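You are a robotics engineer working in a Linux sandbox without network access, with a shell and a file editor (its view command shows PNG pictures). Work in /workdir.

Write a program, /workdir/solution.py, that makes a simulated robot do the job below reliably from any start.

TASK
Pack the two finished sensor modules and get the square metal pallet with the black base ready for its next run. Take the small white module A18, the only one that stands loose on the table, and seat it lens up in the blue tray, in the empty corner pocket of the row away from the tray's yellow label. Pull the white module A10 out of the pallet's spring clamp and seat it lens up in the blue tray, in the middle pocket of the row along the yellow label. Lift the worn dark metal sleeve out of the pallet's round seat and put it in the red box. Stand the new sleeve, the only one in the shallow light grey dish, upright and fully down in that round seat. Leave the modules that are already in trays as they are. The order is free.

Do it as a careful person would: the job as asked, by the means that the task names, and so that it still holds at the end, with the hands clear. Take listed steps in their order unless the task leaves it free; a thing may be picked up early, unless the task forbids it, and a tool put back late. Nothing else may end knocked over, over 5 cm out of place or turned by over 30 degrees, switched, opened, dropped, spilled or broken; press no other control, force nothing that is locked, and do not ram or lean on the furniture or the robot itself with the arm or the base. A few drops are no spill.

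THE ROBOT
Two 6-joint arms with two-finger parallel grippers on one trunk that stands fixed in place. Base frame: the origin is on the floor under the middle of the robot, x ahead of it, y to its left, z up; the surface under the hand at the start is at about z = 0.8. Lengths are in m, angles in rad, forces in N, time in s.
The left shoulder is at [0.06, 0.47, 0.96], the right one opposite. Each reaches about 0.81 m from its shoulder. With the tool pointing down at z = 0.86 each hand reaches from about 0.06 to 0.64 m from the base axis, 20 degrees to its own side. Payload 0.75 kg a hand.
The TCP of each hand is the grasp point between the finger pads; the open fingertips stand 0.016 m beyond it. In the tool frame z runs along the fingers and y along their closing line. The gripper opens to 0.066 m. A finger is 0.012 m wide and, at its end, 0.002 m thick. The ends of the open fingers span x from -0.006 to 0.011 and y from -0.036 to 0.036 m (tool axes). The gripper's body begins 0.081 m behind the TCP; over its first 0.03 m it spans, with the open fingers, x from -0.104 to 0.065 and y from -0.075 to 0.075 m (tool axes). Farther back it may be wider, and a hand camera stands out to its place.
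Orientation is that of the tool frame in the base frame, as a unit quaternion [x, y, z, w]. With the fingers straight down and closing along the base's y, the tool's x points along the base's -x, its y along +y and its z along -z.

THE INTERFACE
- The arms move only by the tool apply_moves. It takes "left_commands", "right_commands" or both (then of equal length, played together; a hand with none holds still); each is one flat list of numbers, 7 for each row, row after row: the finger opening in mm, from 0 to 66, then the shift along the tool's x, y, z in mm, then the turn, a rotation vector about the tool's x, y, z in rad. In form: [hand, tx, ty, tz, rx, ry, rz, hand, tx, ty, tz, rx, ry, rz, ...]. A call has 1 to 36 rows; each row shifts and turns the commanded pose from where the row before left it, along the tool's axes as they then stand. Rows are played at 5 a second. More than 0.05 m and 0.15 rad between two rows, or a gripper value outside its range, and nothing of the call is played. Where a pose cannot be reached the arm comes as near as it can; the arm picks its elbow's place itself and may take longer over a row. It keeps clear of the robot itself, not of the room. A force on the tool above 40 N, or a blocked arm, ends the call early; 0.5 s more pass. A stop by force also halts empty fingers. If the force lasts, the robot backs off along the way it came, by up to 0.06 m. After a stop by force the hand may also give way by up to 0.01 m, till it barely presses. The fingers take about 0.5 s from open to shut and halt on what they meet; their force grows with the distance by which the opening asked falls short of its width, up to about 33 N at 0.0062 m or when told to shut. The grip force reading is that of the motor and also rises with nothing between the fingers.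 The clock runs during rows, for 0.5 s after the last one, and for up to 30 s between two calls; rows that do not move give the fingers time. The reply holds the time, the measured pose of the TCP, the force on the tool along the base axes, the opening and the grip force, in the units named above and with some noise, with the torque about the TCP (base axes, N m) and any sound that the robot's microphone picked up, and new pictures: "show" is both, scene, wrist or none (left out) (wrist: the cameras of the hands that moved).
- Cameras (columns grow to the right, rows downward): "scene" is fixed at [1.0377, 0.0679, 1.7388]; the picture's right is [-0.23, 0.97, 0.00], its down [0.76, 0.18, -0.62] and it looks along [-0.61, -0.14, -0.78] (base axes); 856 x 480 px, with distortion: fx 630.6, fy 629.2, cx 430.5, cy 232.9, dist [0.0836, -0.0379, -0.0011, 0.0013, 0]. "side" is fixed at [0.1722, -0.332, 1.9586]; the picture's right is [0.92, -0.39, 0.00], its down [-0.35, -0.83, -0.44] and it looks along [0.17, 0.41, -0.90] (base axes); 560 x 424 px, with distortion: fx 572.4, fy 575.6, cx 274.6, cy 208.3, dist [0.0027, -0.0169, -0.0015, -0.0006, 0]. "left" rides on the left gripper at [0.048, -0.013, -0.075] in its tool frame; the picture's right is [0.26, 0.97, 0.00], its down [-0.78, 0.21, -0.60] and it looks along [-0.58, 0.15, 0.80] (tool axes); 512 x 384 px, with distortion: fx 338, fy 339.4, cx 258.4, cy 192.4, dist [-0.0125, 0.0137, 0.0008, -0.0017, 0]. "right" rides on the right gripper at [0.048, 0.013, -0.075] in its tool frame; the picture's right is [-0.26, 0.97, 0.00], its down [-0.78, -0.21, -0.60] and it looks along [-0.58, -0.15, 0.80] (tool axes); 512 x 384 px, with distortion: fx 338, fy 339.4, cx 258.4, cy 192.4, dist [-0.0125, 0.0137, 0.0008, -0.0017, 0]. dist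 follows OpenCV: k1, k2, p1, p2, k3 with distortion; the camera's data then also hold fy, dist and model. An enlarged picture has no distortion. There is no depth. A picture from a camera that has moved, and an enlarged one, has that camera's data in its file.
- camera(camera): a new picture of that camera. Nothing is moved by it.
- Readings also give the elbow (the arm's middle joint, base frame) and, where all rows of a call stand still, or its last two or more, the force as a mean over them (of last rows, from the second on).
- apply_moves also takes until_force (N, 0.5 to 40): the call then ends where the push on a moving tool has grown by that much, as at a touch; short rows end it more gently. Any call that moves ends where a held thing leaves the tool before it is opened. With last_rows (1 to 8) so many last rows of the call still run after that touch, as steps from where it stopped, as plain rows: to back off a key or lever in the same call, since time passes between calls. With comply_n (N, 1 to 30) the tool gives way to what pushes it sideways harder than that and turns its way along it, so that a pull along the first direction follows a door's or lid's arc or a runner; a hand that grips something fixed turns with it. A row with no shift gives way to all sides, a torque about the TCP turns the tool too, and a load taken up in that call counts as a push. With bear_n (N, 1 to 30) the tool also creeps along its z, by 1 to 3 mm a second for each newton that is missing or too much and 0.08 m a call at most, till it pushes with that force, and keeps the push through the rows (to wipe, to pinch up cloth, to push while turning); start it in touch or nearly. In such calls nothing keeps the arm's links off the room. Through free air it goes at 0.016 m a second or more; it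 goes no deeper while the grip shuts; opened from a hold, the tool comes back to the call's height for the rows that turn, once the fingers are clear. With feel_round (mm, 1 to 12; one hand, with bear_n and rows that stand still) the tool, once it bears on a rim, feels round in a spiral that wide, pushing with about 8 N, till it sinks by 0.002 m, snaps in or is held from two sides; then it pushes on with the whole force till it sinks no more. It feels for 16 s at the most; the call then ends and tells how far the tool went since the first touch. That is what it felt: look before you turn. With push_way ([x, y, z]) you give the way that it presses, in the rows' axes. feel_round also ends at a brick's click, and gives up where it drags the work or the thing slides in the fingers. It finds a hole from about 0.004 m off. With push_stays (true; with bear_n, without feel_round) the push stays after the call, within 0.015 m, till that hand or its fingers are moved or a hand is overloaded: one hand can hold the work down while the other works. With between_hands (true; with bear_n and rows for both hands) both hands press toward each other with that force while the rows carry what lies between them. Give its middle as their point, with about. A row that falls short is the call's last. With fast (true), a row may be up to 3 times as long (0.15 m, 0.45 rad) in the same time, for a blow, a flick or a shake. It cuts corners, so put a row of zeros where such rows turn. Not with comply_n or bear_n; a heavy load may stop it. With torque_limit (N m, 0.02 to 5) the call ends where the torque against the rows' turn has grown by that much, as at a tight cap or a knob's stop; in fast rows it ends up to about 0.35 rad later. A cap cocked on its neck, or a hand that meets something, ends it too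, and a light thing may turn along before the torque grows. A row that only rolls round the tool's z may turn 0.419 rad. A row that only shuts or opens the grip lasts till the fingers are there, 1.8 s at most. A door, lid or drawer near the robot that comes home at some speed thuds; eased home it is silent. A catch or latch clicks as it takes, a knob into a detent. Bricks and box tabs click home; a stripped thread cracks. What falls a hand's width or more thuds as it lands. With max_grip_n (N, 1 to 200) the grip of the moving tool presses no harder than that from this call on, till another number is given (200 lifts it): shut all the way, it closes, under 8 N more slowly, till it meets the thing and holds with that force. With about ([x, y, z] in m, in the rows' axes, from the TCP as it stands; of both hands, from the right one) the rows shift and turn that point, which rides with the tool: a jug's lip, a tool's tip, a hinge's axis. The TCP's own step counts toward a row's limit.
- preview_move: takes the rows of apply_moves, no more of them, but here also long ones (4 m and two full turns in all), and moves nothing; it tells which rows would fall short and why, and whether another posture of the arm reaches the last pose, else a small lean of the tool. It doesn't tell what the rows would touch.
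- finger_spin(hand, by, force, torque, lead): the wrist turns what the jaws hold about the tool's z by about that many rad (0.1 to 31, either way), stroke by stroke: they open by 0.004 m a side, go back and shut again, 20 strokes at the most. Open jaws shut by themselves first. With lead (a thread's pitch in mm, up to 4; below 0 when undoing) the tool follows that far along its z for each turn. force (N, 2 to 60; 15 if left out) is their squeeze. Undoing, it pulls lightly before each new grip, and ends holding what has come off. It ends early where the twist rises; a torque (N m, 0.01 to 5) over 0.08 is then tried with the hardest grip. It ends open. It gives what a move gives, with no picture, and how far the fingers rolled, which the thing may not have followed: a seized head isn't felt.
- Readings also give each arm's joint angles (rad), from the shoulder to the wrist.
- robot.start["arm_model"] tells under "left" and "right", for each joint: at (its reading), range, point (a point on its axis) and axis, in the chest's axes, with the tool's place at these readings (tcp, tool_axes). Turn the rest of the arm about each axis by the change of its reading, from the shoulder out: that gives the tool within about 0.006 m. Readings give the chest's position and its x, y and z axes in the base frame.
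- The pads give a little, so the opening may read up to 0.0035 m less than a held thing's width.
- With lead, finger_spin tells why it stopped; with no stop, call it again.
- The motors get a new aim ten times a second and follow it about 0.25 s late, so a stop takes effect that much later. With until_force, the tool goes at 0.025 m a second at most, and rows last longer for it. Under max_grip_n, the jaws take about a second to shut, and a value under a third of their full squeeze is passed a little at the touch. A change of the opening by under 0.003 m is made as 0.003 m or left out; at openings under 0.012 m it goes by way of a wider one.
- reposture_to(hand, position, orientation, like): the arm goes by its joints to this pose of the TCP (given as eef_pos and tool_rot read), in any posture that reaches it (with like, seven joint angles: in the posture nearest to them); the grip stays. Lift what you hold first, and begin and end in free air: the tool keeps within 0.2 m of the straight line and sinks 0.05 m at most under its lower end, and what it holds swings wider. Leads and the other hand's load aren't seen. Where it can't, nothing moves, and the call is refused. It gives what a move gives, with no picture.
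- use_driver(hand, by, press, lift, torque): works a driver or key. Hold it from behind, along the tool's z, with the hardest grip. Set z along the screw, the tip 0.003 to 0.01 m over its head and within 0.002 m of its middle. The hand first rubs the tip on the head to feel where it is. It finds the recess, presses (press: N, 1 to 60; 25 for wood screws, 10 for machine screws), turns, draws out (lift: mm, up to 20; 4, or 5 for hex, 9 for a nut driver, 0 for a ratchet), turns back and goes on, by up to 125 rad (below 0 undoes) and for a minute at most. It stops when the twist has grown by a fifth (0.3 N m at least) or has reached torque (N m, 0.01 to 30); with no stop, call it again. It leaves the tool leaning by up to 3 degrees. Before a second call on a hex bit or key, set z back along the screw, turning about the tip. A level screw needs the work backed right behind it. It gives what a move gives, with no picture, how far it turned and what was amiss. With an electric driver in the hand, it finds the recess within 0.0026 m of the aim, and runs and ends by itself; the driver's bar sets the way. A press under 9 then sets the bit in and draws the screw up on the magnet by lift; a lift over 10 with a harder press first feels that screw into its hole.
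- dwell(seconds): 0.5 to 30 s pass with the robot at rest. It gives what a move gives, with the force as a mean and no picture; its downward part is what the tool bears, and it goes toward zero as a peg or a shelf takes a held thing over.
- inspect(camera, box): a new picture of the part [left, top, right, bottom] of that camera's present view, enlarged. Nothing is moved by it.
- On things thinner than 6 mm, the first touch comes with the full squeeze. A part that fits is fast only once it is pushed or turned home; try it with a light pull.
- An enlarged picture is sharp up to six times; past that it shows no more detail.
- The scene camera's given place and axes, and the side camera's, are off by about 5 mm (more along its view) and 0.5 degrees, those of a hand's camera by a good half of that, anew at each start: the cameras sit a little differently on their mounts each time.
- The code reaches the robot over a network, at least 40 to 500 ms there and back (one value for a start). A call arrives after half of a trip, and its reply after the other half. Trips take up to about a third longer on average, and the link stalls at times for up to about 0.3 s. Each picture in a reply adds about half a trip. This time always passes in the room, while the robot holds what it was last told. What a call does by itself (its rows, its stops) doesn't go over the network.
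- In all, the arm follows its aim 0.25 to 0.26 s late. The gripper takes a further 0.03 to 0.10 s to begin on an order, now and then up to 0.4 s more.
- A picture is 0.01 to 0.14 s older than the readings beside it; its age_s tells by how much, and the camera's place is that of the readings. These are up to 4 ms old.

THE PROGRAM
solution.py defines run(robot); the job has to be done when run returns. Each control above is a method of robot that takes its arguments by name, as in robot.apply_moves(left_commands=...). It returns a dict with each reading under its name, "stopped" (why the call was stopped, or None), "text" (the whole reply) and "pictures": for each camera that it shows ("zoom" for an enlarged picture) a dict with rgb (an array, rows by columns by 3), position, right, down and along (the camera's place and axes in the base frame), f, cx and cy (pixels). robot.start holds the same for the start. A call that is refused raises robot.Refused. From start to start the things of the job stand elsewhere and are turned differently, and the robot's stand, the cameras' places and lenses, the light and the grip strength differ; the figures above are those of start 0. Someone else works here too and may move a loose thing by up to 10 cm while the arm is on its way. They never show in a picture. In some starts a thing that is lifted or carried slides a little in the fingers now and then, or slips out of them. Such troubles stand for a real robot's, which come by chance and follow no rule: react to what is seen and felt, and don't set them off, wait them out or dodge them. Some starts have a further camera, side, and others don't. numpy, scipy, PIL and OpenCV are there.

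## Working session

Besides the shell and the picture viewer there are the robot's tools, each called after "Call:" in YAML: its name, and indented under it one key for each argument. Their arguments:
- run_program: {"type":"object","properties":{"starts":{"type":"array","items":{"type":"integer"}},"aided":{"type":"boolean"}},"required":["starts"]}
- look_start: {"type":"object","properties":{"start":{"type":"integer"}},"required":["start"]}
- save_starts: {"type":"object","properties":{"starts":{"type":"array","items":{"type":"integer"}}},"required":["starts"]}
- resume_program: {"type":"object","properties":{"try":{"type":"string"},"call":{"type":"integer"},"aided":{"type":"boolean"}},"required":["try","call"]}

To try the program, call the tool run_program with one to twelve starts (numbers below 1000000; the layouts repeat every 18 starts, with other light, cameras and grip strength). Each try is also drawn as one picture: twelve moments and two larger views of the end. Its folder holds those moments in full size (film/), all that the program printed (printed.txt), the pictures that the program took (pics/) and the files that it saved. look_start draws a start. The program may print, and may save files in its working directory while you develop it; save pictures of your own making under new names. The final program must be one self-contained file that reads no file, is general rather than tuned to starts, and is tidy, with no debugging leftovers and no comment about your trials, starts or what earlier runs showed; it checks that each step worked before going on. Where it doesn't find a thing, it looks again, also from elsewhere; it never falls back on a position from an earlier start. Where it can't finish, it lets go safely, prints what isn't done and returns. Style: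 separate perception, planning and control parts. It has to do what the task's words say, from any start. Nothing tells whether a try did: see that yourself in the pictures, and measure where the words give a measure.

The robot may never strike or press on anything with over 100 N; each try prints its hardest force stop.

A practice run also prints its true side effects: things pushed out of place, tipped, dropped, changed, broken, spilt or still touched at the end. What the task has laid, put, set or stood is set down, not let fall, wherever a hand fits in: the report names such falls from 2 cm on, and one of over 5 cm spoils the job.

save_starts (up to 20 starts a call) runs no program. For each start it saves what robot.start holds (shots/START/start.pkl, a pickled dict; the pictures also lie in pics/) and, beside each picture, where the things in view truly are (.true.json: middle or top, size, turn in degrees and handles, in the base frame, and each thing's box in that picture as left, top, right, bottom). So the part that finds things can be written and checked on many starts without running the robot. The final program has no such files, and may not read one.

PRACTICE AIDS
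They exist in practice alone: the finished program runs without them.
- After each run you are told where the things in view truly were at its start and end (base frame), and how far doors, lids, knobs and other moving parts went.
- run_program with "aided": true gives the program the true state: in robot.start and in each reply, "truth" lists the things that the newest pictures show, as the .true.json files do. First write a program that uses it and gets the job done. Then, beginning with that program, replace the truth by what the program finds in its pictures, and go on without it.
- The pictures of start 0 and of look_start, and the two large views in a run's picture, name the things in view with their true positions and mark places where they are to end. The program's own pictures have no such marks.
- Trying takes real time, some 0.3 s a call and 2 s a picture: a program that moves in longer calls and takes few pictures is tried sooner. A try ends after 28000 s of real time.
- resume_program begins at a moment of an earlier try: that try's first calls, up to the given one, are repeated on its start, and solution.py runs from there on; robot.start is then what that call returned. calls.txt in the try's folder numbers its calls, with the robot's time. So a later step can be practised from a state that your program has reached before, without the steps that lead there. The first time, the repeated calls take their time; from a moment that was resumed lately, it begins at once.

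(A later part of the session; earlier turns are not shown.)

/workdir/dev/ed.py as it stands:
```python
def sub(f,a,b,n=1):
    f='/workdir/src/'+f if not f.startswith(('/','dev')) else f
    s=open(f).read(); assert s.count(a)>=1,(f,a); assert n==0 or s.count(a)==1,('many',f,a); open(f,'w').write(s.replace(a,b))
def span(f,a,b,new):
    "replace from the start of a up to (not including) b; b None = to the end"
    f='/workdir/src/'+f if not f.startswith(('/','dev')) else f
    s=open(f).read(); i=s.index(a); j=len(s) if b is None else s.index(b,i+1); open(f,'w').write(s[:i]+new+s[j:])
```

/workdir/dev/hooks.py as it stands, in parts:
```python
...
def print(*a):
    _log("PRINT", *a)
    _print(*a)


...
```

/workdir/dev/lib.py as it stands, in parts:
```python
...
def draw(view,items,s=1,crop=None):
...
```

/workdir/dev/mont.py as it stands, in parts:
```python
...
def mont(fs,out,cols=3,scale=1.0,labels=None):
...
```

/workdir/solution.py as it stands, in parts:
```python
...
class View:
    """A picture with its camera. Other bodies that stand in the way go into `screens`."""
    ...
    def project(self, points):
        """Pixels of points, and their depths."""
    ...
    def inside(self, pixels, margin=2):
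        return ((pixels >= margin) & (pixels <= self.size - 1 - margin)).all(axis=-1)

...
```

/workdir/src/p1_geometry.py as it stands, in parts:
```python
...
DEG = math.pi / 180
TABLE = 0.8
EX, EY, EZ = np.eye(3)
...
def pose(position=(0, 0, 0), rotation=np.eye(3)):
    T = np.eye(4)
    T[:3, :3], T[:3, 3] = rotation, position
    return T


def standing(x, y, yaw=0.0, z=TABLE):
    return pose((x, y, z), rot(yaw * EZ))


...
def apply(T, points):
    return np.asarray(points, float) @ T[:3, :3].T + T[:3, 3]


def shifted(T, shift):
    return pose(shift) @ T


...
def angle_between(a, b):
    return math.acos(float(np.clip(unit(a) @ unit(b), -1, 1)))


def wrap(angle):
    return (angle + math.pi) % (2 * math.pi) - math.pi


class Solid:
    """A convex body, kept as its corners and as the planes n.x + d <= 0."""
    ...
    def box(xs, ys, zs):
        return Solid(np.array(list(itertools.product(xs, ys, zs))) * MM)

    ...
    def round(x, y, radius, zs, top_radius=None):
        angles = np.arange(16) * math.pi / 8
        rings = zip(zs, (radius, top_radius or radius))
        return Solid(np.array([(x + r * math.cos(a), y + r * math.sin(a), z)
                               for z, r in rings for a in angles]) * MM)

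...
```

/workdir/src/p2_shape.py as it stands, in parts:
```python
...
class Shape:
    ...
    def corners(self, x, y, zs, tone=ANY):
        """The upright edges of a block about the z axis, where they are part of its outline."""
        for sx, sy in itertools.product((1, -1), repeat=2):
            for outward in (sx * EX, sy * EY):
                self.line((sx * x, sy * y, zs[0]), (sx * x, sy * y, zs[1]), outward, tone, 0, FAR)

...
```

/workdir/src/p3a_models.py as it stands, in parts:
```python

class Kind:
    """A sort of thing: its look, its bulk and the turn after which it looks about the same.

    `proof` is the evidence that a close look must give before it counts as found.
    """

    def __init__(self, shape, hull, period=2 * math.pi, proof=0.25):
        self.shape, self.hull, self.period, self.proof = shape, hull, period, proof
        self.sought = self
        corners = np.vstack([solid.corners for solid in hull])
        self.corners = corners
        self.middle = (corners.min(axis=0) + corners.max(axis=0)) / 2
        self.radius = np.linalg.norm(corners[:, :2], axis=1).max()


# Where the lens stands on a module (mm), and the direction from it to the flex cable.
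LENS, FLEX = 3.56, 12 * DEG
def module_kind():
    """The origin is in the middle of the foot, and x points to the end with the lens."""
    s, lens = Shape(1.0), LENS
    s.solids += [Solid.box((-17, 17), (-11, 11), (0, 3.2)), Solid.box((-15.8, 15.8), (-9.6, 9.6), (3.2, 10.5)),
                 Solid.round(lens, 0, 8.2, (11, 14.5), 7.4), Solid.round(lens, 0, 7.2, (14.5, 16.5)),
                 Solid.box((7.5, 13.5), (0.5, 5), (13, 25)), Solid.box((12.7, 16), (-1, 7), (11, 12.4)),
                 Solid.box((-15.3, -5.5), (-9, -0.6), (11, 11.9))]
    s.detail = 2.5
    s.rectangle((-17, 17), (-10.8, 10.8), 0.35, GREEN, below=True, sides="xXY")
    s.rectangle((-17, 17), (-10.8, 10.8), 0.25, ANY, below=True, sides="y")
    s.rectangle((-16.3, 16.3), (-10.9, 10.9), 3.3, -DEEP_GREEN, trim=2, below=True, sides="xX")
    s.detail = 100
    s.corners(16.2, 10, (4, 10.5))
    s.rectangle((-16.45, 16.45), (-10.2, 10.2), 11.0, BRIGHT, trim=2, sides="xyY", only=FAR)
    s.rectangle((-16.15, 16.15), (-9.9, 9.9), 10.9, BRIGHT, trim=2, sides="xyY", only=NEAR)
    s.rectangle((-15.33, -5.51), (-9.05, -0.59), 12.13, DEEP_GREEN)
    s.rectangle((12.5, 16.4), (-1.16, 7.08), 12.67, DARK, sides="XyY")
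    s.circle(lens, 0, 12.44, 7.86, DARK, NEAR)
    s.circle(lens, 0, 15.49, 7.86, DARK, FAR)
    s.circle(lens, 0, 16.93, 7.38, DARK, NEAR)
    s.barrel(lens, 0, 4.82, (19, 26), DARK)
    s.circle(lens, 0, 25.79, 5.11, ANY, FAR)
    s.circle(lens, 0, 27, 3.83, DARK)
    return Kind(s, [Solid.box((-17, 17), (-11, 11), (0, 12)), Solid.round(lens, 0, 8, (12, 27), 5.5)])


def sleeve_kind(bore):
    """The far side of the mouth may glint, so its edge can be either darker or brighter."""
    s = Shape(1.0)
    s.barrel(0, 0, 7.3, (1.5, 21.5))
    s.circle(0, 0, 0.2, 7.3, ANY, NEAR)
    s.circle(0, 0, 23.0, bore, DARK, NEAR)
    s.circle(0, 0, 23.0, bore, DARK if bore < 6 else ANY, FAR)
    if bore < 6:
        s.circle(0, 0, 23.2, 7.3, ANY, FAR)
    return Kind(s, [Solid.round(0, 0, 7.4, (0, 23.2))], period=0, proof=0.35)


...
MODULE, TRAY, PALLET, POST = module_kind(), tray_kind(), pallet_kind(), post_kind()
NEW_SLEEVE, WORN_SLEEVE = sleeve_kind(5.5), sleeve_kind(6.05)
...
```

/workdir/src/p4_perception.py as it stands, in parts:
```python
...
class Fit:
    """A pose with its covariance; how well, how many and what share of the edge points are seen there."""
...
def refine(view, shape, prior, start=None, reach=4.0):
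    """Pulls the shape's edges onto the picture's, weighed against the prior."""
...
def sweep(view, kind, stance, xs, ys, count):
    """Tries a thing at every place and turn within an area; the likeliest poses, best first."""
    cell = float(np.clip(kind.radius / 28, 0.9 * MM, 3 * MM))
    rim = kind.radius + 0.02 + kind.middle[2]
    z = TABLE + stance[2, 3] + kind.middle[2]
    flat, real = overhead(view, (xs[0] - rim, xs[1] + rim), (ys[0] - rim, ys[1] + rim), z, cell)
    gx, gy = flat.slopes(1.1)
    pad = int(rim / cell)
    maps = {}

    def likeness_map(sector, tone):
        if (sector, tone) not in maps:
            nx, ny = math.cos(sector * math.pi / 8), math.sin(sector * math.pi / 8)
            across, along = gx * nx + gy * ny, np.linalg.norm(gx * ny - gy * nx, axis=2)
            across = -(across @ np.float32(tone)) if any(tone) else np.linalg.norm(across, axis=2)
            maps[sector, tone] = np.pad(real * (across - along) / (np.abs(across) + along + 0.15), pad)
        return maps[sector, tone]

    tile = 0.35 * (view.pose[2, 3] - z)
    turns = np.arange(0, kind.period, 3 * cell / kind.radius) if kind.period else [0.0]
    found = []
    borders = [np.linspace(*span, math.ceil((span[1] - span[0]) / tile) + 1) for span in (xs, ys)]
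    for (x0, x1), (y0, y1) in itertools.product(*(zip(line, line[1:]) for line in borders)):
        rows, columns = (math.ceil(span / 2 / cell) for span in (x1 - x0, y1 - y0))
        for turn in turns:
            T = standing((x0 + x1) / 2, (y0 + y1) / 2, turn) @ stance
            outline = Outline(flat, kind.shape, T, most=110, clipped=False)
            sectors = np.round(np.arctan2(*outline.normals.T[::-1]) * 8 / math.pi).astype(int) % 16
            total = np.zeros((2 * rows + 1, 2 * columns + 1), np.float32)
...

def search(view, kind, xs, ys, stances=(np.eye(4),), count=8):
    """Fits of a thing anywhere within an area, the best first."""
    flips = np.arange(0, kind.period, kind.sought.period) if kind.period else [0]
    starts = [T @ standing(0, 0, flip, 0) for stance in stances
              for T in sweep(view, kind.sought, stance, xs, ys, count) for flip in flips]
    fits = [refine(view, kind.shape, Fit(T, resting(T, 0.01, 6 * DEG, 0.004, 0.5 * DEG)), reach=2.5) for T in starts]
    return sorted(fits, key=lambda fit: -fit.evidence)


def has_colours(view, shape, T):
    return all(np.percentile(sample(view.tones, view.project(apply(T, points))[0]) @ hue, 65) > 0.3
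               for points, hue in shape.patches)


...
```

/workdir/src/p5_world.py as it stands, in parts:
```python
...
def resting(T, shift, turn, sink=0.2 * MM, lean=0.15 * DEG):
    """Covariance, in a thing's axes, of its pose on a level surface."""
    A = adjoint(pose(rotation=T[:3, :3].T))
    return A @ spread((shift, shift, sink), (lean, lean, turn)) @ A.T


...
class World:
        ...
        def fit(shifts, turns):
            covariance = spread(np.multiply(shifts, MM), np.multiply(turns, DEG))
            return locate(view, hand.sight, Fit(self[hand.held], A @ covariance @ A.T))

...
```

Call:
run_program:
  starts: [68,69,70,71,72]
  aided: true

```text
start 68: the program ran to its end; ended at 1244 s after 686 calls; force stops 0; side effects: none; picture: runs/020_start68/film.png
truly, at the start (base frame, m): sensor module middle [0.564, 0.03, 0.814], turned 163.0 degrees; blue module tray back right pocket top [0.47, -0.174, 0.805], turned -90.0 degrees; sensor module middle [0.403, 0.076, 0.872], turned -90.0 degrees; blue module tray front middle pocket top [0.416, -0.12, 0.805], turned -90.0 degrees; worn lens sleeve middle [0.454, 0.092, 0.858], turned -90.0 degrees; red reject box middle [0.396, 0.267, 0.817], turned -92.0 degrees; lens sleeve middle [0.628, 0.135, 0.815], turned -90.0 degrees; round pallet seat top [0.454, 0.092, 0.847], turned -90.0 degrees; workpiece pallet middle [0.433, 0.08, 0.835], turned -90.0 degrees; nest jaw middle [0.413, 0.045, 0.852], slid to 0.0004 (shut 0.0, open 0.006); pressure knob middle [0.585, 0.32, 0.866], turned to 0.0 degrees (shut -90.0, open 45.0); blue module tray middle [0.443, -0.12, 0.807], turned -90.0 degrees; sensor module middle [0.47, -0.066, 0.819], turned -90.0 degrees; air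 valve lever middle [0.585, 0.421, 0.865], turned to 0.0 degrees (shut 0.0, open 90.0); sleeve dish middle [0.628, 0.135, 0.808], turned -86.0 degrees; alcohol dispenser dish middle [0.565, 0.55, 0.863], slid to -0.0 (shut 0.0, open 0.005)
truly, at the end (base frame, m): sensor module middle [0.536, 0.075, 0.814], turned 167.0 degrees; blue module tray back right pocket top [0.47, -0.174, 0.805], turned -90.0 degrees; sensor module middle [0.471, 0.055, 0.858], turned -143.0 degrees; blue module tray front middle pocket top [0.416, -0.12, 0.805], turned -90.0 degrees; worn lens sleeve middle [0.43, 0.194, 0.807], turned -171.0 degrees; red reject box middle [0.396, 0.269, 0.817], turned -91.0 degrees; lens sleeve middle [0.628, 0.135, 0.815], turned -90.0 degrees; round pallet seat top [0.454, 0.092, 0.847], turned -90.0 degrees; air valve lever middle [0.585, 0.421, 0.865], turned to 0.0 degrees (shut 0.0, open 90.0); pressure knob middle [0.585, 0.32, 0.866], turned to 0.0 degrees (shut -90.0, open 45.0); trim dial middle [0.55, -0.518, 0.849], turned to 0.0 degrees (shut -90.0, open 90.0); alcohol dispenser dish middle [0.565, 0.55, 0.863], slid to -0.0 (shut 0.0, open 0.005); workpiece pallet middle [0.433, 0.08, 0.835], turned -90.0 degrees; blue module tray middle [0.443, -0.12, 0.807], turned -90.0 degrees; nest jaw middle [0.413, 0.045, 0.852], slid to -0.0 (shut 0.0, open 0.006); alcohol dispenser middle [0.565, 0.55, 0.827], turned -90.0 degrees
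truly, parts that move: nest jaw slides from 0 (shut) to 6 (open) mm: 0.4 at the start, -0 to 0.6 on the way, -0 at the end; pressure knob turns from -90 (shut) to 45 (open) degrees: 0 at the start, 0 to 0 on the way, 0 at the end; air valve lever turns from 0 (shut) to 90 (open) degrees: 0 at the start, 0 to 0 on the way, 0 at the end; alcohol dispenser dish slides from 0 (shut) to 5 (open) mm: -0 at the start, -0 to -0 on the way, -0 at the end; trim dial turns from -90 (shut) to 90 (open) degrees: 0 at the start, 0 to 0 on the way, 0 at the end
the held thing left the tool
worn is not where it was
worn is not where it was
worn is not where it was
worn is not where it was
worn is not where it was
worn is not where it was
worn is not where it was
worn is not where it was
worn is not where it was
pallet is not where it was
worn is not where it was
worn is not where it was
worn is not where it was
worn is not where it was
worn is not where it was
worn is not where it was
worn is not where it was
worn is not where it was
the held thing left the tool
there is no way to bring A10 to its place
A18 is not where it was
the held thing left the tool
there is no way to bring A18 to its place
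the round seat is not free
worn is not where it was
worn is not where it was
worn is not where it was
worn is not where it was
worn is not where it was
worn is not where it was
worn is not where it was
worn is not where it was
worn is not where it was
worn is not where it was
worn is not where it was
worn is not where it was
worn is not where it was
worn is not where it was
worn is not where it was
worn is not where it was
worn is not where it was
worn is not where it was
worn is not where it was
worn is not where it was
there is no way to bring A10 to its place
there is no way to bring A18 to its place
the round seat is not free
Not done: the worn sleeve in the red box
Not done: module A10 in its pocket
Not done: module A18 in its pocket
Not done: the new sleeve in the round seat

start 69: the program ran to its end; ended at 1318 s after 760 calls; force stops 0; side effects: none; picture: runs/020_start69/film.png
truly, at the start (base frame, m): sensor module middle [0.642, -0.106, 0.814], turned 128.0 degrees; blue module tray back right pocket top [0.444, -0.324, 0.805], turned -90.0 degrees; sensor module middle [0.377, -0.074, 0.872], turned -90.0 degrees; blue module tray front middle pocket top [0.39, -0.27, 0.805], turned -90.0 degrees; worn lens sleeve middle [0.428, -0.058, 0.858], turned -90.0 degrees; red reject box middle [0.303, 0.13, 0.817], turned -140.0 degrees; lens sleeve middle [0.602, -0.015, 0.815], turned -90.0 degrees; round pallet seat top [0.428, -0.058, 0.847], turned -90.0 degrees; nest jaw middle [0.387, -0.105, 0.852], slid to 0.0004 (shut 0.0, open 0.006); blue module tray middle [0.417, -0.27, 0.807], turned -90.0 degrees; sensor module middle [0.444, -0.216, 0.819], turned -90.0 degrees; workpiece pallet middle [0.407, -0.07, 0.835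], turned -90.0 degrees; pressure knob middle [0.585, 0.17, 0.866], turned to 0.0 degrees (shut -90.0, open 45.0); air valve lever middle [0.585, 0.271, 0.865], turned to 0.0 degrees (shut 0.0, open 90.0); sensor module middle [0.604, -0.469, 0.819], turned -89.0 degrees; sleeve dish middle [0.602, -0.015, 0.808], turned -86.0 degrees
truly, at the end (base frame, m): sensor module middle [0.444, -0.325, 0.819], turned 91.0 degrees; blue module tray back right pocket top [0.445, -0.325, 0.805], turned -90.0 degrees; sensor module middle [0.371, -0.068, 0.877], turned -92.0 degrees; blue module tray front middle pocket top [0.391, -0.271, 0.805], turned -90.0 degrees; worn lens sleeve middle [0.317, 0.116, 0.815], turned -136.0 degrees; red reject box middle [0.303, 0.13, 0.817], turned -140.0 degrees; lens sleeve middle [0.572, -0.088, 0.807], turned 68.0 degrees; round pallet seat top [0.425, -0.059, 0.847], turned -92.0 degrees; blue module tray middle [0.418, -0.271, 0.807], turned -90.0 degrees; sensor module middle [0.444, -0.217, 0.819], turned -90.0 degrees; nest jaw middle [0.384, -0.105, 0.852], slid to -0.0 (shut 0.0, open 0.006); alcohol dispenser dish middle [0.565, 0.4, 0.863], slid to -0.0 (shut 0.0, open 0.005); alcohol dispenser middle [0.565, 0.4, 0.827], turned -90.0 degrees; air valve lever middle [0.585, 0.271, 0.865], turned to 0.0 degrees (shut 0.0, open 90.0); foam cleaning sponge middle [0.56, 0.48, 0.813]; workpiece pallet middle [0.404, -0.071, 0.835], turned -92.0 degrees
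truly, parts that move: nest jaw slides from 0 (shut) to 6 (open) mm: 0.4 at the start, -0 to 0.6 on the way, -0 at the end; pressure knob turns from -90 (shut) to 45 (open) degrees: 0 at the start, 0 to 0 on the way, 0 at the end; air valve lever turns from 0 (shut) to 90 (open) degrees: 0 at the start, 0 to 0 on the way, 0 at the end; alcohol dispenser dish slides from 0 (shut) to 5 (open) mm: -0 at the start, -0 to -0 on the way, -0 at the end; pallet stopper slides from 0 (shut) to 12 (open) mm: -0 at the start, -0 to -0 on the way, -0 at the end
the held thing left the tool
the held thing left the tool
the fingers did not close on A10
there is no way to bring A10 to its place
the held thing left the tool
the held thing left the tool
new is not where it was
new is not where it was
new is not where it was
new is not where it was
new is not where it was
new is not where it was
new is not where it was
new is not where it was
new is not where it was
new is not where it was
new is not where it was
new is not where it was
new is not where it was
new is not where it was
new is not where it was
new is not where it was
new is not where it was
new is not where it was
there is no way to bring A10 to its place
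new is not where it was
new is not where it was
new is not where it was
new is not where it was
new is not where it was
new is not where it was
new is not where it was
pallet is not where it was
new is not where it was
new is not where it was
new is not where it was
new is not where it was
new is not where it was
new is not where it was
new is not where it was
new is not where it was
new is not where it was
new is not where it was
new is not where it was
new is not where it was
Not done: module A10 in its pocket
Not done: the new sleeve in the round seat

start 70: the program ran to its end; ended at 477 s after 233 calls; force stops 0; side effects: none; picture: runs/020_start70/film.png
truly, at the start (base frame, m): sensor module middle [0.551, 0.007, 0.814], turned -52.0 degrees; blue module tray back right pocket top [0.476, -0.074, 0.805], turned -90.0 degrees; sensor module middle [0.409, 0.176, 0.872], turned -90.0 degrees; blue module tray front middle pocket top [0.422, -0.02, 0.805], turned -90.0 degrees; worn lens sleeve middle [0.46, 0.192, 0.858], turned -90.0 degrees; red reject box middle [0.374, 0.375, 0.817], turned 125.0 degrees; lens sleeve middle [0.634, 0.235, 0.815], turned -90.0 degrees; round pallet seat top [0.46, 0.192, 0.847], turned -90.0 degrees; nest jaw middle [0.419, 0.145, 0.852], slid to 0.0004 (shut 0.0, open 0.006); workpiece pallet middle [0.439, 0.18, 0.835], turned -90.0 degrees; feed button middle [0.594, -0.655, 0.855], slid to -0.0 (shut 0.0, open 0.003); return button middle [0.594, -0.602, 0.855], slid to -0.0 (shut 0.0, open 0.003); emergency stop button middle [0.61, -0.722, 0.881], slid to 0.0 (shut 0.0, open 0.007); test button middle [0.592, -0.505, 0.843], slid to -0.0 (shut 0.0, open 0.003); nest switch middle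 [0.645, -0.6, 0.861], turned to 0.0 degrees (shut 0.0, open 90.0); store button middle [0.592, -0.472, 0.843], slid to -0.0 (shut 0.0, open 0.003)
truly, at the end (base frame, m): sensor module middle [0.476, -0.074, 0.819], turned -90.0 degrees; blue module tray back right pocket top [0.476, -0.074, 0.805], turned -90.0 degrees; sensor module middle [0.484, 0.133, 0.857], turned -110.0 degrees; blue module tray front middle pocket top [0.422, -0.02, 0.805], turned -90.0 degrees; worn lens sleeve middle [0.454, 0.219, 0.854], turned -162.0 degrees; red reject box middle [0.374, 0.375, 0.817], turned 125.0 degrees; lens sleeve middle [0.459, 0.192, 0.858], turned -45.0 degrees; round pallet seat top [0.46, 0.192, 0.847], turned -90.0 degrees; nest jaw middle [0.419, 0.145, 0.852], slid to -0.0 (shut 0.0, open 0.006); workpiece pallet middle [0.439, 0.18, 0.835], turned -90.0 degrees; trim dial middle [0.6, -0.418, 0.849], turned to 0.0 degrees (shut -90.0, open 90.0); store button middle [0.592, -0.472, 0.843], slid to -0.0 (shut 0.0, open 0.003); test button middle [0.592, -0.505, 0.843], slid to -0.0 (shut 0.0, open 0.003); pressure knob middle [0.635, 0.42, 0.866], turned to 0.0 degrees (shut -90.0, open 45.0)
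truly, parts that move: nest jaw slides from 0 (shut) to 6 (open) mm: 0.4 at the start, -0 to 0.5 on the way, -0 at the end; feed button slides from 0 (shut) to 3 (open) mm: -0 at the start, -0 to -0 on the way, -0 at the end; return button slides from 0 (shut) to 3 (open) mm: -0 at the start, -0 to -0 on the way, -0 at the end; emergency stop button slides from 0 (shut) to 7 (open) mm: 0 at the start, 0 to 0 on the way, 0 at the end; test button slides from 0 (shut) to 3 (open) mm: -0 at the start, -0 to -0 on the way, -0 at the end; nest switch turns from 0 (shut) to 90 (open) degrees: 0 at the start, 0 to 0 on the way, 0 at the end; store button slides from 0 (shut) to 3 (open) mm: -0 at the start, -0 to -0 on the way, -0 at the end; trim dial turns from -90 (shut) to 90 (open) degrees: 0 at the start, 0 to 0 on the way, 0 at the end
the held thing left the tool
worn is not where it was
there is no way to bring worn to its place
the held thing left the tool
there is no way to bring A10 to its place
the held thing left the tool
the held thing left the tool
there is no way to bring worn to its place
there is no way to bring A10 to its place
Not done: the worn sleeve in the red box
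Not done: module A10 in its pocket

start 71: the program ran to its end; ended at 937 s after 367 calls; force stops 0; side effects: none; picture: runs/020_start71/film.png
truly, at the start (base frame, m): sensor module middle [0.602, -0.24, 0.814], turned -74.0 degrees; blue module tray back right pocket top [0.482, -0.224, 0.805], turned -90.0 degrees; sensor module middle [0.415, 0.026, 0.872], turned -90.0 degrees; blue module tray front middle pocket top [0.428, -0.17, 0.805], turned -90.0 degrees; worn lens sleeve middle [0.466, 0.042, 0.858], turned -90.0 degrees; red reject box middle [0.528, 0.284, 0.817], turned -178.0 degrees; lens sleeve middle [0.64, 0.085, 0.815], turned -90.0 degrees; round pallet seat top [0.466, 0.042, 0.847], turned -90.0 degrees; blue module tray middle [0.455, -0.17, 0.807], turned -90.0 degrees; nest jaw middle [0.425, -0.005, 0.852], slid to 0.0004 (shut 0.0, open 0.006); workpiece pallet middle [0.445, 0.03, 0.835], turned -90.0 degrees; sensor module middle [0.482, -0.116, 0.819], turned -90.0 degrees; sensor module middle [0.642, -0.369, 0.819], turned -88.0 degrees; sleeve dish middle [0.64, 0.085, 0.808], turned -86.0 degrees; sensor module middle [0.643, -0.423, 0.819], turned -88.0 degrees; pressure knob middle [0.685, 0.27, 0.866], turned to 0.0 degrees (shut -90.0, open 45.0)
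truly, at the end (base frame, m): sensor module middle [0.548, -0.234, 0.811], turned -92.0 degrees; blue module tray back right pocket top [0.482, -0.225, 0.805], turned -90.0 degrees; sensor module middle [0.428, -0.17, 0.819], turned -90.0 degrees; blue module tray front middle pocket top [0.428, -0.171, 0.805], turned -90.0 degrees; worn lens sleeve middle [0.525, 0.274, 0.815], turned -73.0 degrees; red reject box middle [0.528, 0.284, 0.817], turned -177.0 degrees; lens sleeve middle [0.465, 0.043, 0.858], turned -126.0 degrees; round pallet seat top [0.465, 0.042, 0.847], turned -90.0 degrees; blue module tray middle [0.455, -0.171, 0.807], turned -90.0 degrees; sensor module middle [0.482, -0.116, 0.819], turned -90.0 degrees
truly, parts that move: nest jaw slides from 0 (shut) to 6 (open) mm: 0.4 at the start, -0 to 0.5 on the way, -0 at the end; pressure knob turns from -90 (shut) to 45 (open) degrees: 0 at the start, 0 to 0 on the way, 0 at the end; air valve lever turns from 0 (shut) to 90 (open) degrees: 0 at the start, 0 to 0 on the way, 0 at the end; alcohol dispenser dish slides from 0 (shut) to 5 (open) mm: -0 at the start, -0 to -0 on the way, -0 at the end
the held thing left the tool
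the held thing left the tool
A10 is not where it was
A10 is not where it was
A10 is not where it was
A10 is not where it was
the held thing left the tool
A18 cannot be found
the held thing left the tool
A18 cannot be found
Not done: module A18 in its pocket

start 72: the program ran to its end; ended at 648 s after 235 calls; force stops 0; side effects: none; picture: runs/020_start72/film.png
truly, at the start (base frame, m): sensor module middle [0.564, -0.031, 0.814], turned 37.0 degrees; blue module tray back right pocket top [0.448, -0.124, 0.805], turned -90.0 degrees; sensor module middle [0.381, 0.126, 0.872], turned -90.0 degrees; blue module tray front middle pocket top [0.394, -0.07, 0.805], turned -90.0 degrees; worn lens sleeve middle [0.432, 0.142, 0.858], turned -90.0 degrees; red reject box middle [0.408, 0.353, 0.817], turned -44.0 degrees; lens sleeve middle [0.606, 0.185, 0.815], turned -90.0 degrees; round pallet seat top [0.432, 0.142, 0.847], turned -90.0 degrees; nest jaw middle [0.391, 0.095, 0.852], slid to 0.0004 (shut 0.0, open 0.006); blue module tray middle [0.421, -0.07, 0.807], turned -90.0 degrees; sensor module middle [0.448, -0.016, 0.819], turned -90.0 degrees; workpiece pallet middle [0.411, 0.13, 0.835], turned -90.0 degrees; pressure knob middle [0.585, 0.37, 0.866], turned to 0.0 degrees (shut -90.0, open 45.0)
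truly, at the end (base frame, m): sensor module middle [0.447, -0.124, 0.82], turned 94.0 degrees; blue module tray back right pocket top [0.448, -0.124, 0.805], turned -90.0 degrees; sensor module middle [0.478, 0.258, 0.814], turned -60.0 degrees; blue module tray front middle pocket top [0.394, -0.07, 0.805], turned -90.0 degrees; worn lens sleeve middle [0.409, 0.351, 0.815], turned 102.0 degrees; red reject box middle [0.409, 0.353, 0.817], turned -44.0 degrees; lens sleeve middle [0.429, 0.141, 0.858], turned -80.0 degrees; round pallet seat top [0.43, 0.141, 0.847], turned -90.0 degrees; workpiece pallet middle [0.41, 0.129, 0.835], turned -90.0 degrees; trim dial middle [0.55, -0.468, 0.849], turned to 0.0 degrees (shut -90.0, open 90.0); nest jaw middle [0.39, 0.094, 0.852], slid to -0.0 (shut 0.0, open 0.006); pressure knob middle [0.585, 0.37, 0.866], turned to 0.0 degrees (shut -90.0, open 45.0); store button middle [0.542, -0.522, 0.843], slid to -0.0 (shut 0.0, open 0.003); air valve lever middle [0.585, 0.471, 0.865], turned to 0.0 degrees (shut 0.0, open 90.0)
truly, parts that move: nest jaw slides from 0 (shut) to 6 (open) mm: 0.4 at the start, -0 to 0.6 on the way, -0 at the end; pressure knob turns from -90 (shut) to 45 (open) degrees: 0 at the start, 0 to 0 on the way, 0 at the end; air valve lever turns from 0 (shut) to 90 (open) degrees: 0 at the start, 0 to 0 on the way, 0 at the end; trim dial turns from -90 (shut) to 90 (open) degrees: 0 at the start, 0 to 0 on the way, 0 at the end; store button slides from 0 (shut) to 3 (open) mm: -0 at the start, -0 to -0 on the way, -0 at the end; alcohol dispenser dish slides from 0 (shut) to 5 (open) mm: -0 at the start, -0 to -0 on the way, -0 at the end
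the held thing left the tool
the held thing left the tool
A10 is not where it was
the fingers did not close on A10
there is no way to bring A10 to its place
the held thing left the tool
A18 is not where it was
A18 is not where it was
the held thing left the tool
there is no way to bring A10 to its place
Not done: module A10 in its pocket
```

```bash
cd /workdir && grep -hE "FAULT|TRUTH" runs/020_start*/log.txt | sed -E 's/ +/ /g; s/\[ /[/g; s/ \]/]/g' | cut -c1-120 | head -60; python3 - <<'E'
import pickle
R=pickle.load(open('/workdir/runs/020_start71/rec.pkl','rb'))
print(R[-1][2]['truth'][0]); print(R[-1][2]['truth'][6])
E
```

```text
[28] FAULT drop worn from [433. 221.4 886.1]
[29] TRUTH worn was held [428 222 896] [430 194 807] tilt 90 yaw -171.0
[326] FAULT drop A10 from [439.4 65. 900.7]
[327] TRUTH A10 was held [438 64 914] [471 55 858] tilt 90 yaw -143.0
[347] TRUTH A18 moved [564 30 814] [547 83 814] tilt 0 yaw 170.0
[369] FAULT drop A18 from [537.2 74.3 870.3]
[370] TRUTH A18 was held [536 75 884] [536 75 814] tilt 0 yaw 167.0
[25] FAULT drop worn from [321. 114.9 866.]
[26] TRUTH worn was held [318 117 878] [317 116 815] tilt 0 yaw -136.0
[42] FAULT drop A10 from [384.8 -84.7 896.5]
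[43] TRUTH A10 was held [382 -83 911] [373 -68 877] tilt 90 yaw -91.0
[72] FAULT drop A18 from [478. -243.6 871.8]
[73] TRUTH A18 was held [477 -243 884] [471 -255 819] tilt 0 yaw 119.0
[94] TRUTH A18 was held [442 -325 819] [445 -325 819] tilt 0 yaw 91.0
[106] FAULT drop new from [490.6 -50.6 874.7]
[107] TRUTH new was held [490 -49 886] [572 -88 807] tilt 90 yaw 68.0
[22] FAULT drop worn from [457. 208.9 885.5]
[23] TRUTH worn was held [458 209 896] [455 219 854] tilt 90 yaw -161.0
[143] FAULT drop A10 from [421.7 136.4 896.9]
[144] TRUTH A10 was held [423 135 912] [484 133 857] tilt 136 yaw -110.0
[168] FAULT drop A18 from [513.2 -24.3 835.5]
[169] TRUTH A18 was held [515 -24 849] [539 -26 814] tilt 0 yaw -49.0
[206] FAULT drop new from [625.2 232.7 838.7]
[207] TRUTH new was held [627 232 851] [625 231 815] tilt 0 yaw -90.0
[30] FAULT drop worn from [526.2 271.9 841.2]
[31] TRUTH worn was held [525 274 852] [525 274 815] tilt 0 yaw -73.0
[51] FAULT drop A10 from [425. -136.2 863.4]
[52] TRUTH A10 was held [426 -134 878] [426 -134 823] tilt 0 yaw -90.0
[63] TRUTH A10 moved [426 -134 823] [426 -171 821] tilt 12 yaw -90.0
[128] FAULT drop A18 from [514.5 -243.4 847.9]
[129] TRUTH A18 was held [517 -243 862] [548 -234 811] tilt 90 yaw -92.0
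[240] FAULT drop new from [491.6 48.1 874.6]
[241] TRUTH new was held [492 47 884] [492 49 858] tilt 0 yaw -140.0
[26] FAULT drop worn from [427.1 292.3 885.3]
[27] TRUTH worn was held [429 297 895] [429 297 811] tilt 0 yaw -78.0
[60] FAULT drop A10 from [480.6 252.9 848.6]
[61] TRUTH A10 was held [482 257 862] [478 258 814] tilt 0 yaw -60.0
[113] FAULT drop A18 from [368.2 -66.2 942.9]
[114] TRUTH A18 was held [366 -66 956] [425 -51 821] tilt 13 yaw 76.0
[200] FAULT drop new from [581.5 175. 841.]
[201] TRUTH new was held [586 179 854] [586 179 815] tilt 0 yaw -100.0
[213] TRUTH new moved [586 179 815] [588 177 815] tilt 0 yaw -100.0
{'name': 'sensor module', 'centre': [0.548, -0.234, 0.811], 'size': [0.034, 0.022, 0.027], 'yaw': -92.0, 'tilt': 90, 'foot_top_z': [0.8, 0.822]}
{'name': 'lens sleeve', 'centre': [0.465, 0.043, 0.858], 'size': [0.015, 0.014, 0.023], 'yaw': -126.0, 'tilt': 0, 'foot_top_z': [0.847, 0.87]}
```

```bash
cd /workdir && cat dev/lib.py | head -30; cat dev/mont.py; python3 - <<'E'
import pickle,sys,numpy as np
sys.path.insert(0,'/workdir'); 
import solution as S
for run,i,a,b in (('020_start68',4,29,60),('020_start68',2,327,400),('020_start69',6,107,140),('020_start70',4,23,140),('020_start70',2,144,170),('020_start71',0,129,240),('020_start72',0,114,140),('020_start69',2,43,70),('015_start43',0,90,110)):
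    R=pickle.load(open(f'/workdir/runs/{run}/rec.pkl','rb')); t=R[a][2]['truth'][i]; out=[]
    for n in range(a,min(b,len(R))):
        for k,c in R[n][2]['pictures'].items():
            c=dict(c,rgb=S.cv2.imdecode(c['rgb'],1)); v=S.View(c); p,d=v.project(t['centre'])
            if d>0 and v.inside(p,10) and v.focal[0]/d>1000: out.append('%d%s%.1f'%(n,k[0],v.focal[0]/d/1000))
    print(run,t['name'],t['centre'],t['tilt'],' '.join(out[:14]))
E
```

```text
import glob,pickle,sys,json,os
sys.path.insert(0,'/workdir/dev')
exec(''.join(open(f).read() for f in sorted(glob.glob('/workdir/src/p*.py'))))
np.set_printoptions(precision=3,suppress=True,linewidth=170)
from mont import mont
def pics(run):
    L=pickle.load(open(f'/workdir/runs/{run}/log.pkl','rb')); o={}
    for e in L:
        if e['kind']=='pic':
            for k,c in e['rep']['pictures'].items():
                o[f"{e['side']}_{e['tag']}{'_z' if k=='zoom' else ''}"]=dict(c,state=e.get('state'),side=e['side'])
    return o
def draw(view,items,s=1,crop=None):
    im=cv2.resize(view.rgb[...,::-1].copy(),None,fx=s,fy=s,interpolation=cv2.INTER_CUBIC)
    for shape,T in items:
        o=Outline(view,shape,T)
        if not len(o): continue
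        off,w=o.matches(1.0)
        for p,k in zip(o.pixels,w):
            cv2.circle(im,tuple(np.round(((p+.5)*s-.5)*8).astype(int)),5,(0,255,0) if k>0.4 else (0,0,255),-1,cv2.LINE_AA,3)
    return im
def things(start):
    t=json.load(open(f'/workdir/shots/{start}/pics/000_scene.true.json'))['things']
    d={k:np.array(t[i].get('centre',t[i].get('top'))) for i,k in enumerate(['A18','pk18','A10','pk10','worn','box','new','seat'])}
    o=dict(A18=standing(*d['A18'][:2],t[0]['yaw']*DEG),box=standing(*d['box'][:2],t[5]['yaw']*DEG),
      pallet=standing(d['seat'][0]-.021,d['seat'][1]-.012),tray=standing(d['pk10'][0]+.027,d['pk10'][1]),
      A10=standing(*d['A10'][:2],-90*DEG,.859),A17=standing(d['pk10'][0]+.054,d['pk10'][1]+.054,-90*DEG,.805),
      worn=standing(*d['worn'][:2],0,.847),new=standing(*d['new'][:2],0,.804),dish=standing(*d['new'][:2],-86*DEG))
    return o
def tri(views,pix,origin):
import sys,cv2,numpy as np
def mont(fs,out,cols=3,scale=1.0,labels=None):
    ims=[cv2.imread(f) if isinstance(f,str) else f for f in fs]
    h=max(i.shape[0] for i in ims); w=max(i.shape[1] for i in ims)
    o=[]
    for k,m in enumerate(ims):
        c=np.zeros((h,w,3),np.uint8); c[:m.shape[0],:m.shape[1]]=m
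        c=cv2.resize(c,None,fx=scale,fy=scale,interpolation=cv2.INTER_AREA if scale<1 else cv2.INTER_CUBIC)
        lab=labels[k] if labels else (fs[k].split('/')[-1][:-4] if isinstance(fs[k],str) else str(k))
        cv2.putText(c,lab,(4,16),0,0.5,(0,255,255),1); o.append(c)
    while len(o)%cols: o.append(np.zeros_like(o[0]))
    cv2.imwrite(out,np.vstack([np.hstack(o[i:i+cols]) for i in range(0,len(o),cols)]))
if __name__=='__main__':
    mont(sys.argv[4:],sys.argv[1],int(sys.argv[2]),float(sys.argv[3]))
020_start68 worn lens sleeve [0.43, 0.194, 0.807] 90 30l1.9 35z3.3 36z2.5 37z4.2 43z1.7 44z1.2 50z4.2 51z2.5 52z4.2 58z2.8 59z1.2
020_start68 sensor module [0.471, 0.055, 0.858] 90 328l2.1 332z4.6 333z2.7 342z1.3 352z2.7 378z4.6 379z2.7 385z3.0 386z1.3 388l1.5 391z4.6 392z2.7 398z3.0 399z1.3
020_start69 lens sleeve [0.572, -0.088, 0.807] 90 112z3.9 114z3.8 118z3.8 119z3.8 122z2.6 123z1.7 124z1.3 126r1.4 133z3.8 134z3.8 136z3.8
020_start70 worn lens sleeve [0.455, 0.219, 0.854] 90 24l2.6 28z4.2 29z2.1 38z3.1 39z1.6 42z3.1 50z2.1 52z4.2 60z1.6 70z1.5 75z2.9 78z1.4 86l1.3 88z1.6
020_start70 sensor module [0.484, 0.133, 0.857] 136 149z4.2 150z2.1 151z3.9 159z1.6 161r1.2
020_start71 sensor module [0.548, -0.234, 0.811] 90 130r2.3 136z4.1 137z2.3 138z3.8 146z2.6 147z1.4 148z2.6 149z2.6 151z2.6 154z3.0 155z1.4 162z4.0 163z1.4 164z2.8
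020_start72 sensor module [0.425, -0.051, 0.821] 13 115r1.4 120z2.2 122z3.8 130z1.3 133r2.1 134r2.5 135r3.3
020_start69 sensor module [0.373, -0.068, 0.877] 90 44r3.0 48z3.6 49z2.1 51r1.8 52r2.2 53r2.6 54r2.9 55r2.9 56r2.9 57r2.9 58r2.9 59r2.9 60r2.9
015_start43 sensor module [0.502, -0.049, 0.814] 112 90l2.2 102r1.1 105z2.8
```

```bash
cd /workdir && cp -r src /tmp/src_before_topple && python3 - <<'E'
import sys
sys.path.insert(0,'/workdir/dev')
from ed import *
span('p2_shape.py','class Kind:',None,'''class Kind:
    """A sort of thing: its look, its bulk and the turn after which it looks about the same.

    `proof` is the evidence that a close look must give before it counts as found.
    `falls` are the turns by which it can topple, and `toppled` its poses on the ground after them.
    """

    def __init__(self, shape, hull, period=2 * math.pi, proof=0.25, falls=()):
        self.shape, self.hull, self.period, self.proof = shape, hull, period, proof
        self.sought = self
        self.corners = np.vstack([solid.corners for solid in hull])
        self.middle = (self.corners.min(axis=0) + self.corners.max(axis=0)) / 2
        self.radius = np.linalg.norm(self.corners[:, :2], axis=1).max()
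        self.toppled = [pose(-np.append(R[:2] @ self.middle, (self.corners @ R[2]).min()), R) for R in map(rot, falls)]
''')
sub('p3a_models.py','''    return Kind(s, [Solid.box((-17, 17), (-11, 11), (0, 12)), Solid.round(lens, 0, 8, (12, 27), 5.5)])''',
'''    return Kind(s, [Solid.box((-17, 17), (-11, 11), (0, 12)), Solid.round(lens, 0, 8, (12, 27), 5.5)],
                falls=[angle * DEG * EX for angle in (90, -90, 111, -111)] + [-135 * DEG * EY])''')
sub('p3a_models.py','period=0, proof=0.35)','period=0, proof=0.35, falls=[90 * DEG * EY])')
sub('p1_geometry.py','''def wrap(angle):''','''def lean(T):
    return angle_between(T[:3, 2], EZ)


def wrap(angle):''')
sub('p4_perception.py','''    z = TABLE + stance[2, 3] + kind.middle[2]
''','''    z = TABLE + apply(stance, kind.middle)[2]
''')
sub('p4_perception.py','''    turns = np.arange(0, kind.period, 3 * cell / kind.radius) if kind.period else [0.0]
''','''    period = 2 * math.pi if lean(stance) else kind.period
    turns = np.arange(0, period, 3 * cell / max(kind.radius, 0.012)) if period else [0.0]
''')
span('p4_perception.py','def search(','def has_colours','''def search(view, kind, xs, ys, stance=np.eye(4), count=8):
    """Fits of a thing that has this stance on the table anywhere within an area, the best first."""
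    flips = np.arange(0, kind.period, kind.sought.period) if kind.period else [0]
    starts = [T @ standing(0, 0, flip, 0) for T in sweep(view, kind.sought, stance, xs, ys, count) for flip in flips]
    fits = [refine(view, kind.shape, Fit(T, resting(T, 0.01, 6 * DEG, 0.004, 0.5 * DEG)), reach=2.5) for T in starts]
    return sorted(fits, key=lambda fit: -fit.evidence)


''')
E
cat > dev/top1.py <<'E'
from lib import *
import time
C=[('020_start68',4,WORN_SLEEVE,0,(35,37)),('020_start68',2,MODULE,.047,(332,)),('020_start69',6,NEW_SLEEVE,0,(114,)),('020_start70',4,WORN_SLEEVE,.047,(28,)),('020_start70',2,MODULE,.047,(149,)),('020_start71',0,MODULE,0,(136,138)),('020_start72',0,MODULE,.005,(122,)),('020_start69',2,MODULE,.066,(48,)),('015_start43',0,MODULE,.005,(105,)),('020_start68',0,MODULE,0,(378,))]
ims=[];labs=[]
for run,i,kind,fl,ns in C:
    R=pickle.load(open(f'/workdir/runs/{run}/rec.pkl','rb'))
    for n in ns:
        t=[r[2]['truth'][i] for r in R[:n+1] if r[2].get('truth')][-1]
        c=R[n][2]['pictures']['zoom']; v=View(dict(c,rgb=cv2.imdecode(c['rgb'],1)))
        x,y,_=t['centre']; t0=time.time()
        F=[search(v,kind,(x-.02,x+.02),(y-.02,y+.02),shifted(S,fl*EZ),6)[0] for S in [np.eye(4)]+kind.toppled]
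        b=max(F,key=lambda f:f.evidence)
        print(run,n,t['tilt'],t['yaw'],' '.join('%.2f'%f.evidence for f in F),'%.1fs'%(time.time()-t0))
        p=v.project(apply(b.pose,kind.middle))[0].astype(int); im=draw(v,[(kind.shape,b.pose)]); im=np.pad(im,((120,120),(120,120),(0,0)))
        ims.append(im[p[1]+20:p[1]+220,p[0]+20:p[0]+220]); labs.append(f'{run[-2:]}:{n}')
mont(ims,'/workdir/v/a.png',4,1.5,labs)
E
cd dev && python3 top1.py
```

```text
Traceback (most recent call last):
  File "<stdin>", line 4, in <module>
  File "/workdir/dev/ed.py", line 7, in span
    s=open(f).read(); i=s.index(a); j=len(s) if b is None else s.index(b,i+1); open(f,'w').write(s[:i]+new+s[j:])
                        ~~~~~~~^^^
ValueError: substring not found
Traceback (most recent call last):
  File "/workdir/dev/top1.py", line 11, in <module>
    F=[search(v,kind,(x-.02,x+.02),(y-.02,y+.02),shifted(S,fl*EZ),6)[0] for S in [np.eye(4)]+kind.toppled]
                                                                                             ^^^^^^^^^^^^
AttributeError: 'Kind' object has no attribute 'toppled'
```

View /workdir/v/a.png

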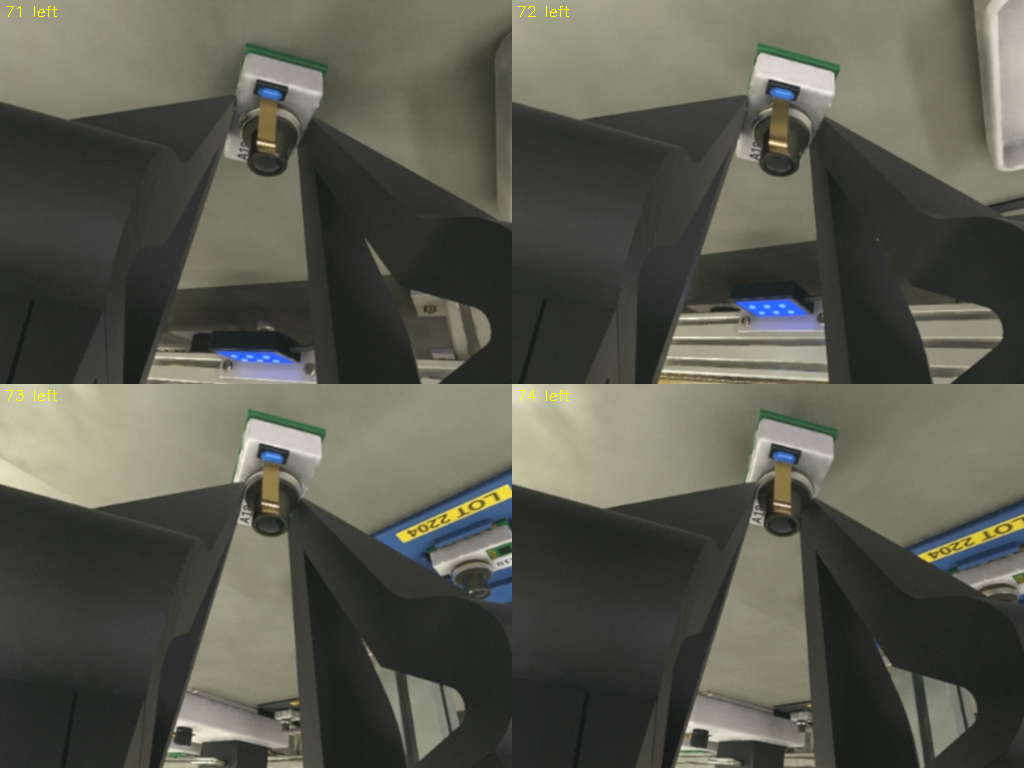

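```bash
cd /workdir && grep -n "^class Kind" src/*.py && python3 - <<'E'
import sys
sys.path.insert(0,'/workdir/dev')
from ed import *
span('p3a_models.py','class Kind:','# Where the lens','''class Kind:
    """A sort of thing: its look, its bulk and the turn after which it looks about the same.

    `proof` is the evidence that a close look must give before it counts as found.
    `falls` are the turns by which it can topple, and `toppled` its poses on the ground after them.
    """

    def __init__(self, shape, hull, period=2 * math.pi, proof=0.25, falls=()):
        self.shape, self.hull, self.period, self.proof = shape, hull, period, proof
        self.sought = self
        self.corners = np.vstack([solid.corners for solid in hull])
        self.middle = (self.corners.min(axis=0) + self.corners.max(axis=0)) / 2
        self.radius = np.linalg.norm(self.corners[:, :2], axis=1).max()
        self.toppled = [pose(-np.append(R[:2] @ self.middle, (self.corners @ R[2]).min()), R) for R in map(rot, falls)]


''')
sub('p3a_models.py','''    return Kind(s, [Solid.box((-17, 17), (-11, 11), (0, 12)), Solid.round(lens, 0, 8, (12, 27), 5.5)])''',
'''    return Kind(s, [Solid.box((-17, 17), (-11, 11), (0, 12)), Solid.round(lens, 0, 8, (12, 27), 5.5)],
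                falls=[angle * DEG * EX for angle in (90, -90, 111, -111)] + [-135 * DEG * EY])''')
sub('p3a_models.py','period=0, proof=0.35)','period=0, proof=0.35, falls=[90 * DEG * EY])')
sub('p1_geometry.py','''def wrap(angle):''','''def lean(T):
    return angle_between(T[:3, 2], EZ)


def wrap(angle):''')
sub('p4_perception.py','''    z = TABLE + stance[2, 3] + kind.middle[2]
''','''    z = TABLE + apply(stance, kind.middle)[2]
''')
sub('p4_perception.py','''    turns = np.arange(0, kind.period, 3 * cell / kind.radius) if kind.period else [0.0]
''','''    period = 2 * math.pi if lean(stance) > DEG else kind.period
    turns = np.arange(0, period, 3 * cell / max(kind.radius, 0.012)) if period else [0.0]
''')
span('p4_perception.py','def search(','def has_colours','''def search(view, kind, xs, ys, stance=np.eye(4), count=8):
    """Fits of a thing that has this stance on the table anywhere within an area, the best first."""
    flips = np.arange(0, kind.period, kind.sought.period) if kind.period else [0]
    starts = [T @ standing(0, 0, flip, 0) for T in sweep(view, kind.sought, stance, xs, ys, count) for flip in flips]
    fits = [refine(view, kind.shape, Fit(T, resting(T, 0.01, 6 * DEG, 0.004, 0.5 * DEG)), reach=2.5) for T in starts]
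    return sorted(fits, key=lambda fit: -fit.evidence)


''')
E
cd dev && python3 top1.py
```

```text
src/p3a_models.py:3:class Kind:
020_start68 35 90 -171.0 0.16 0.34 0.4s
020_start68 37 90 -171.0 0.12 0.32 0.4s
020_start68 332 90 -143.0 -0.02 -0.02 0.08 0.20 0.08 0.07 2.2s
020_start69 114 90 68.0 0.17 0.71 0.3s
020_start70 28 90 -161.0 0.19 0.41 0.3s
020_start70 149 136 -110.0 0.05 0.03 0.06 0.12 0.09 0.01 1.8s
020_start71 136 90 -92.0 -0.00 -0.03 -0.00 -0.04 -0.08 0.04 1.8s
020_start71 138 90 -92.0 0.01 -0.03 -0.01 -0.04 -0.13 0.03 2.1s
020_start72 122 13 76.0 0.21 0.08 0.15 0.01 0.10 -0.06 2.0s
020_start69 48 90 -91.0 0.13 0.15 0.26 0.22 0.16 0.09 1.9s
015_start43 105 112 120.0 -0.02 -0.03 0.00 0.03 -0.01 0.66 2.3s
020_start68 378 0 167.0 -0.00 0.00 0.00 0.00 0.01 -0.04 2.1s
```

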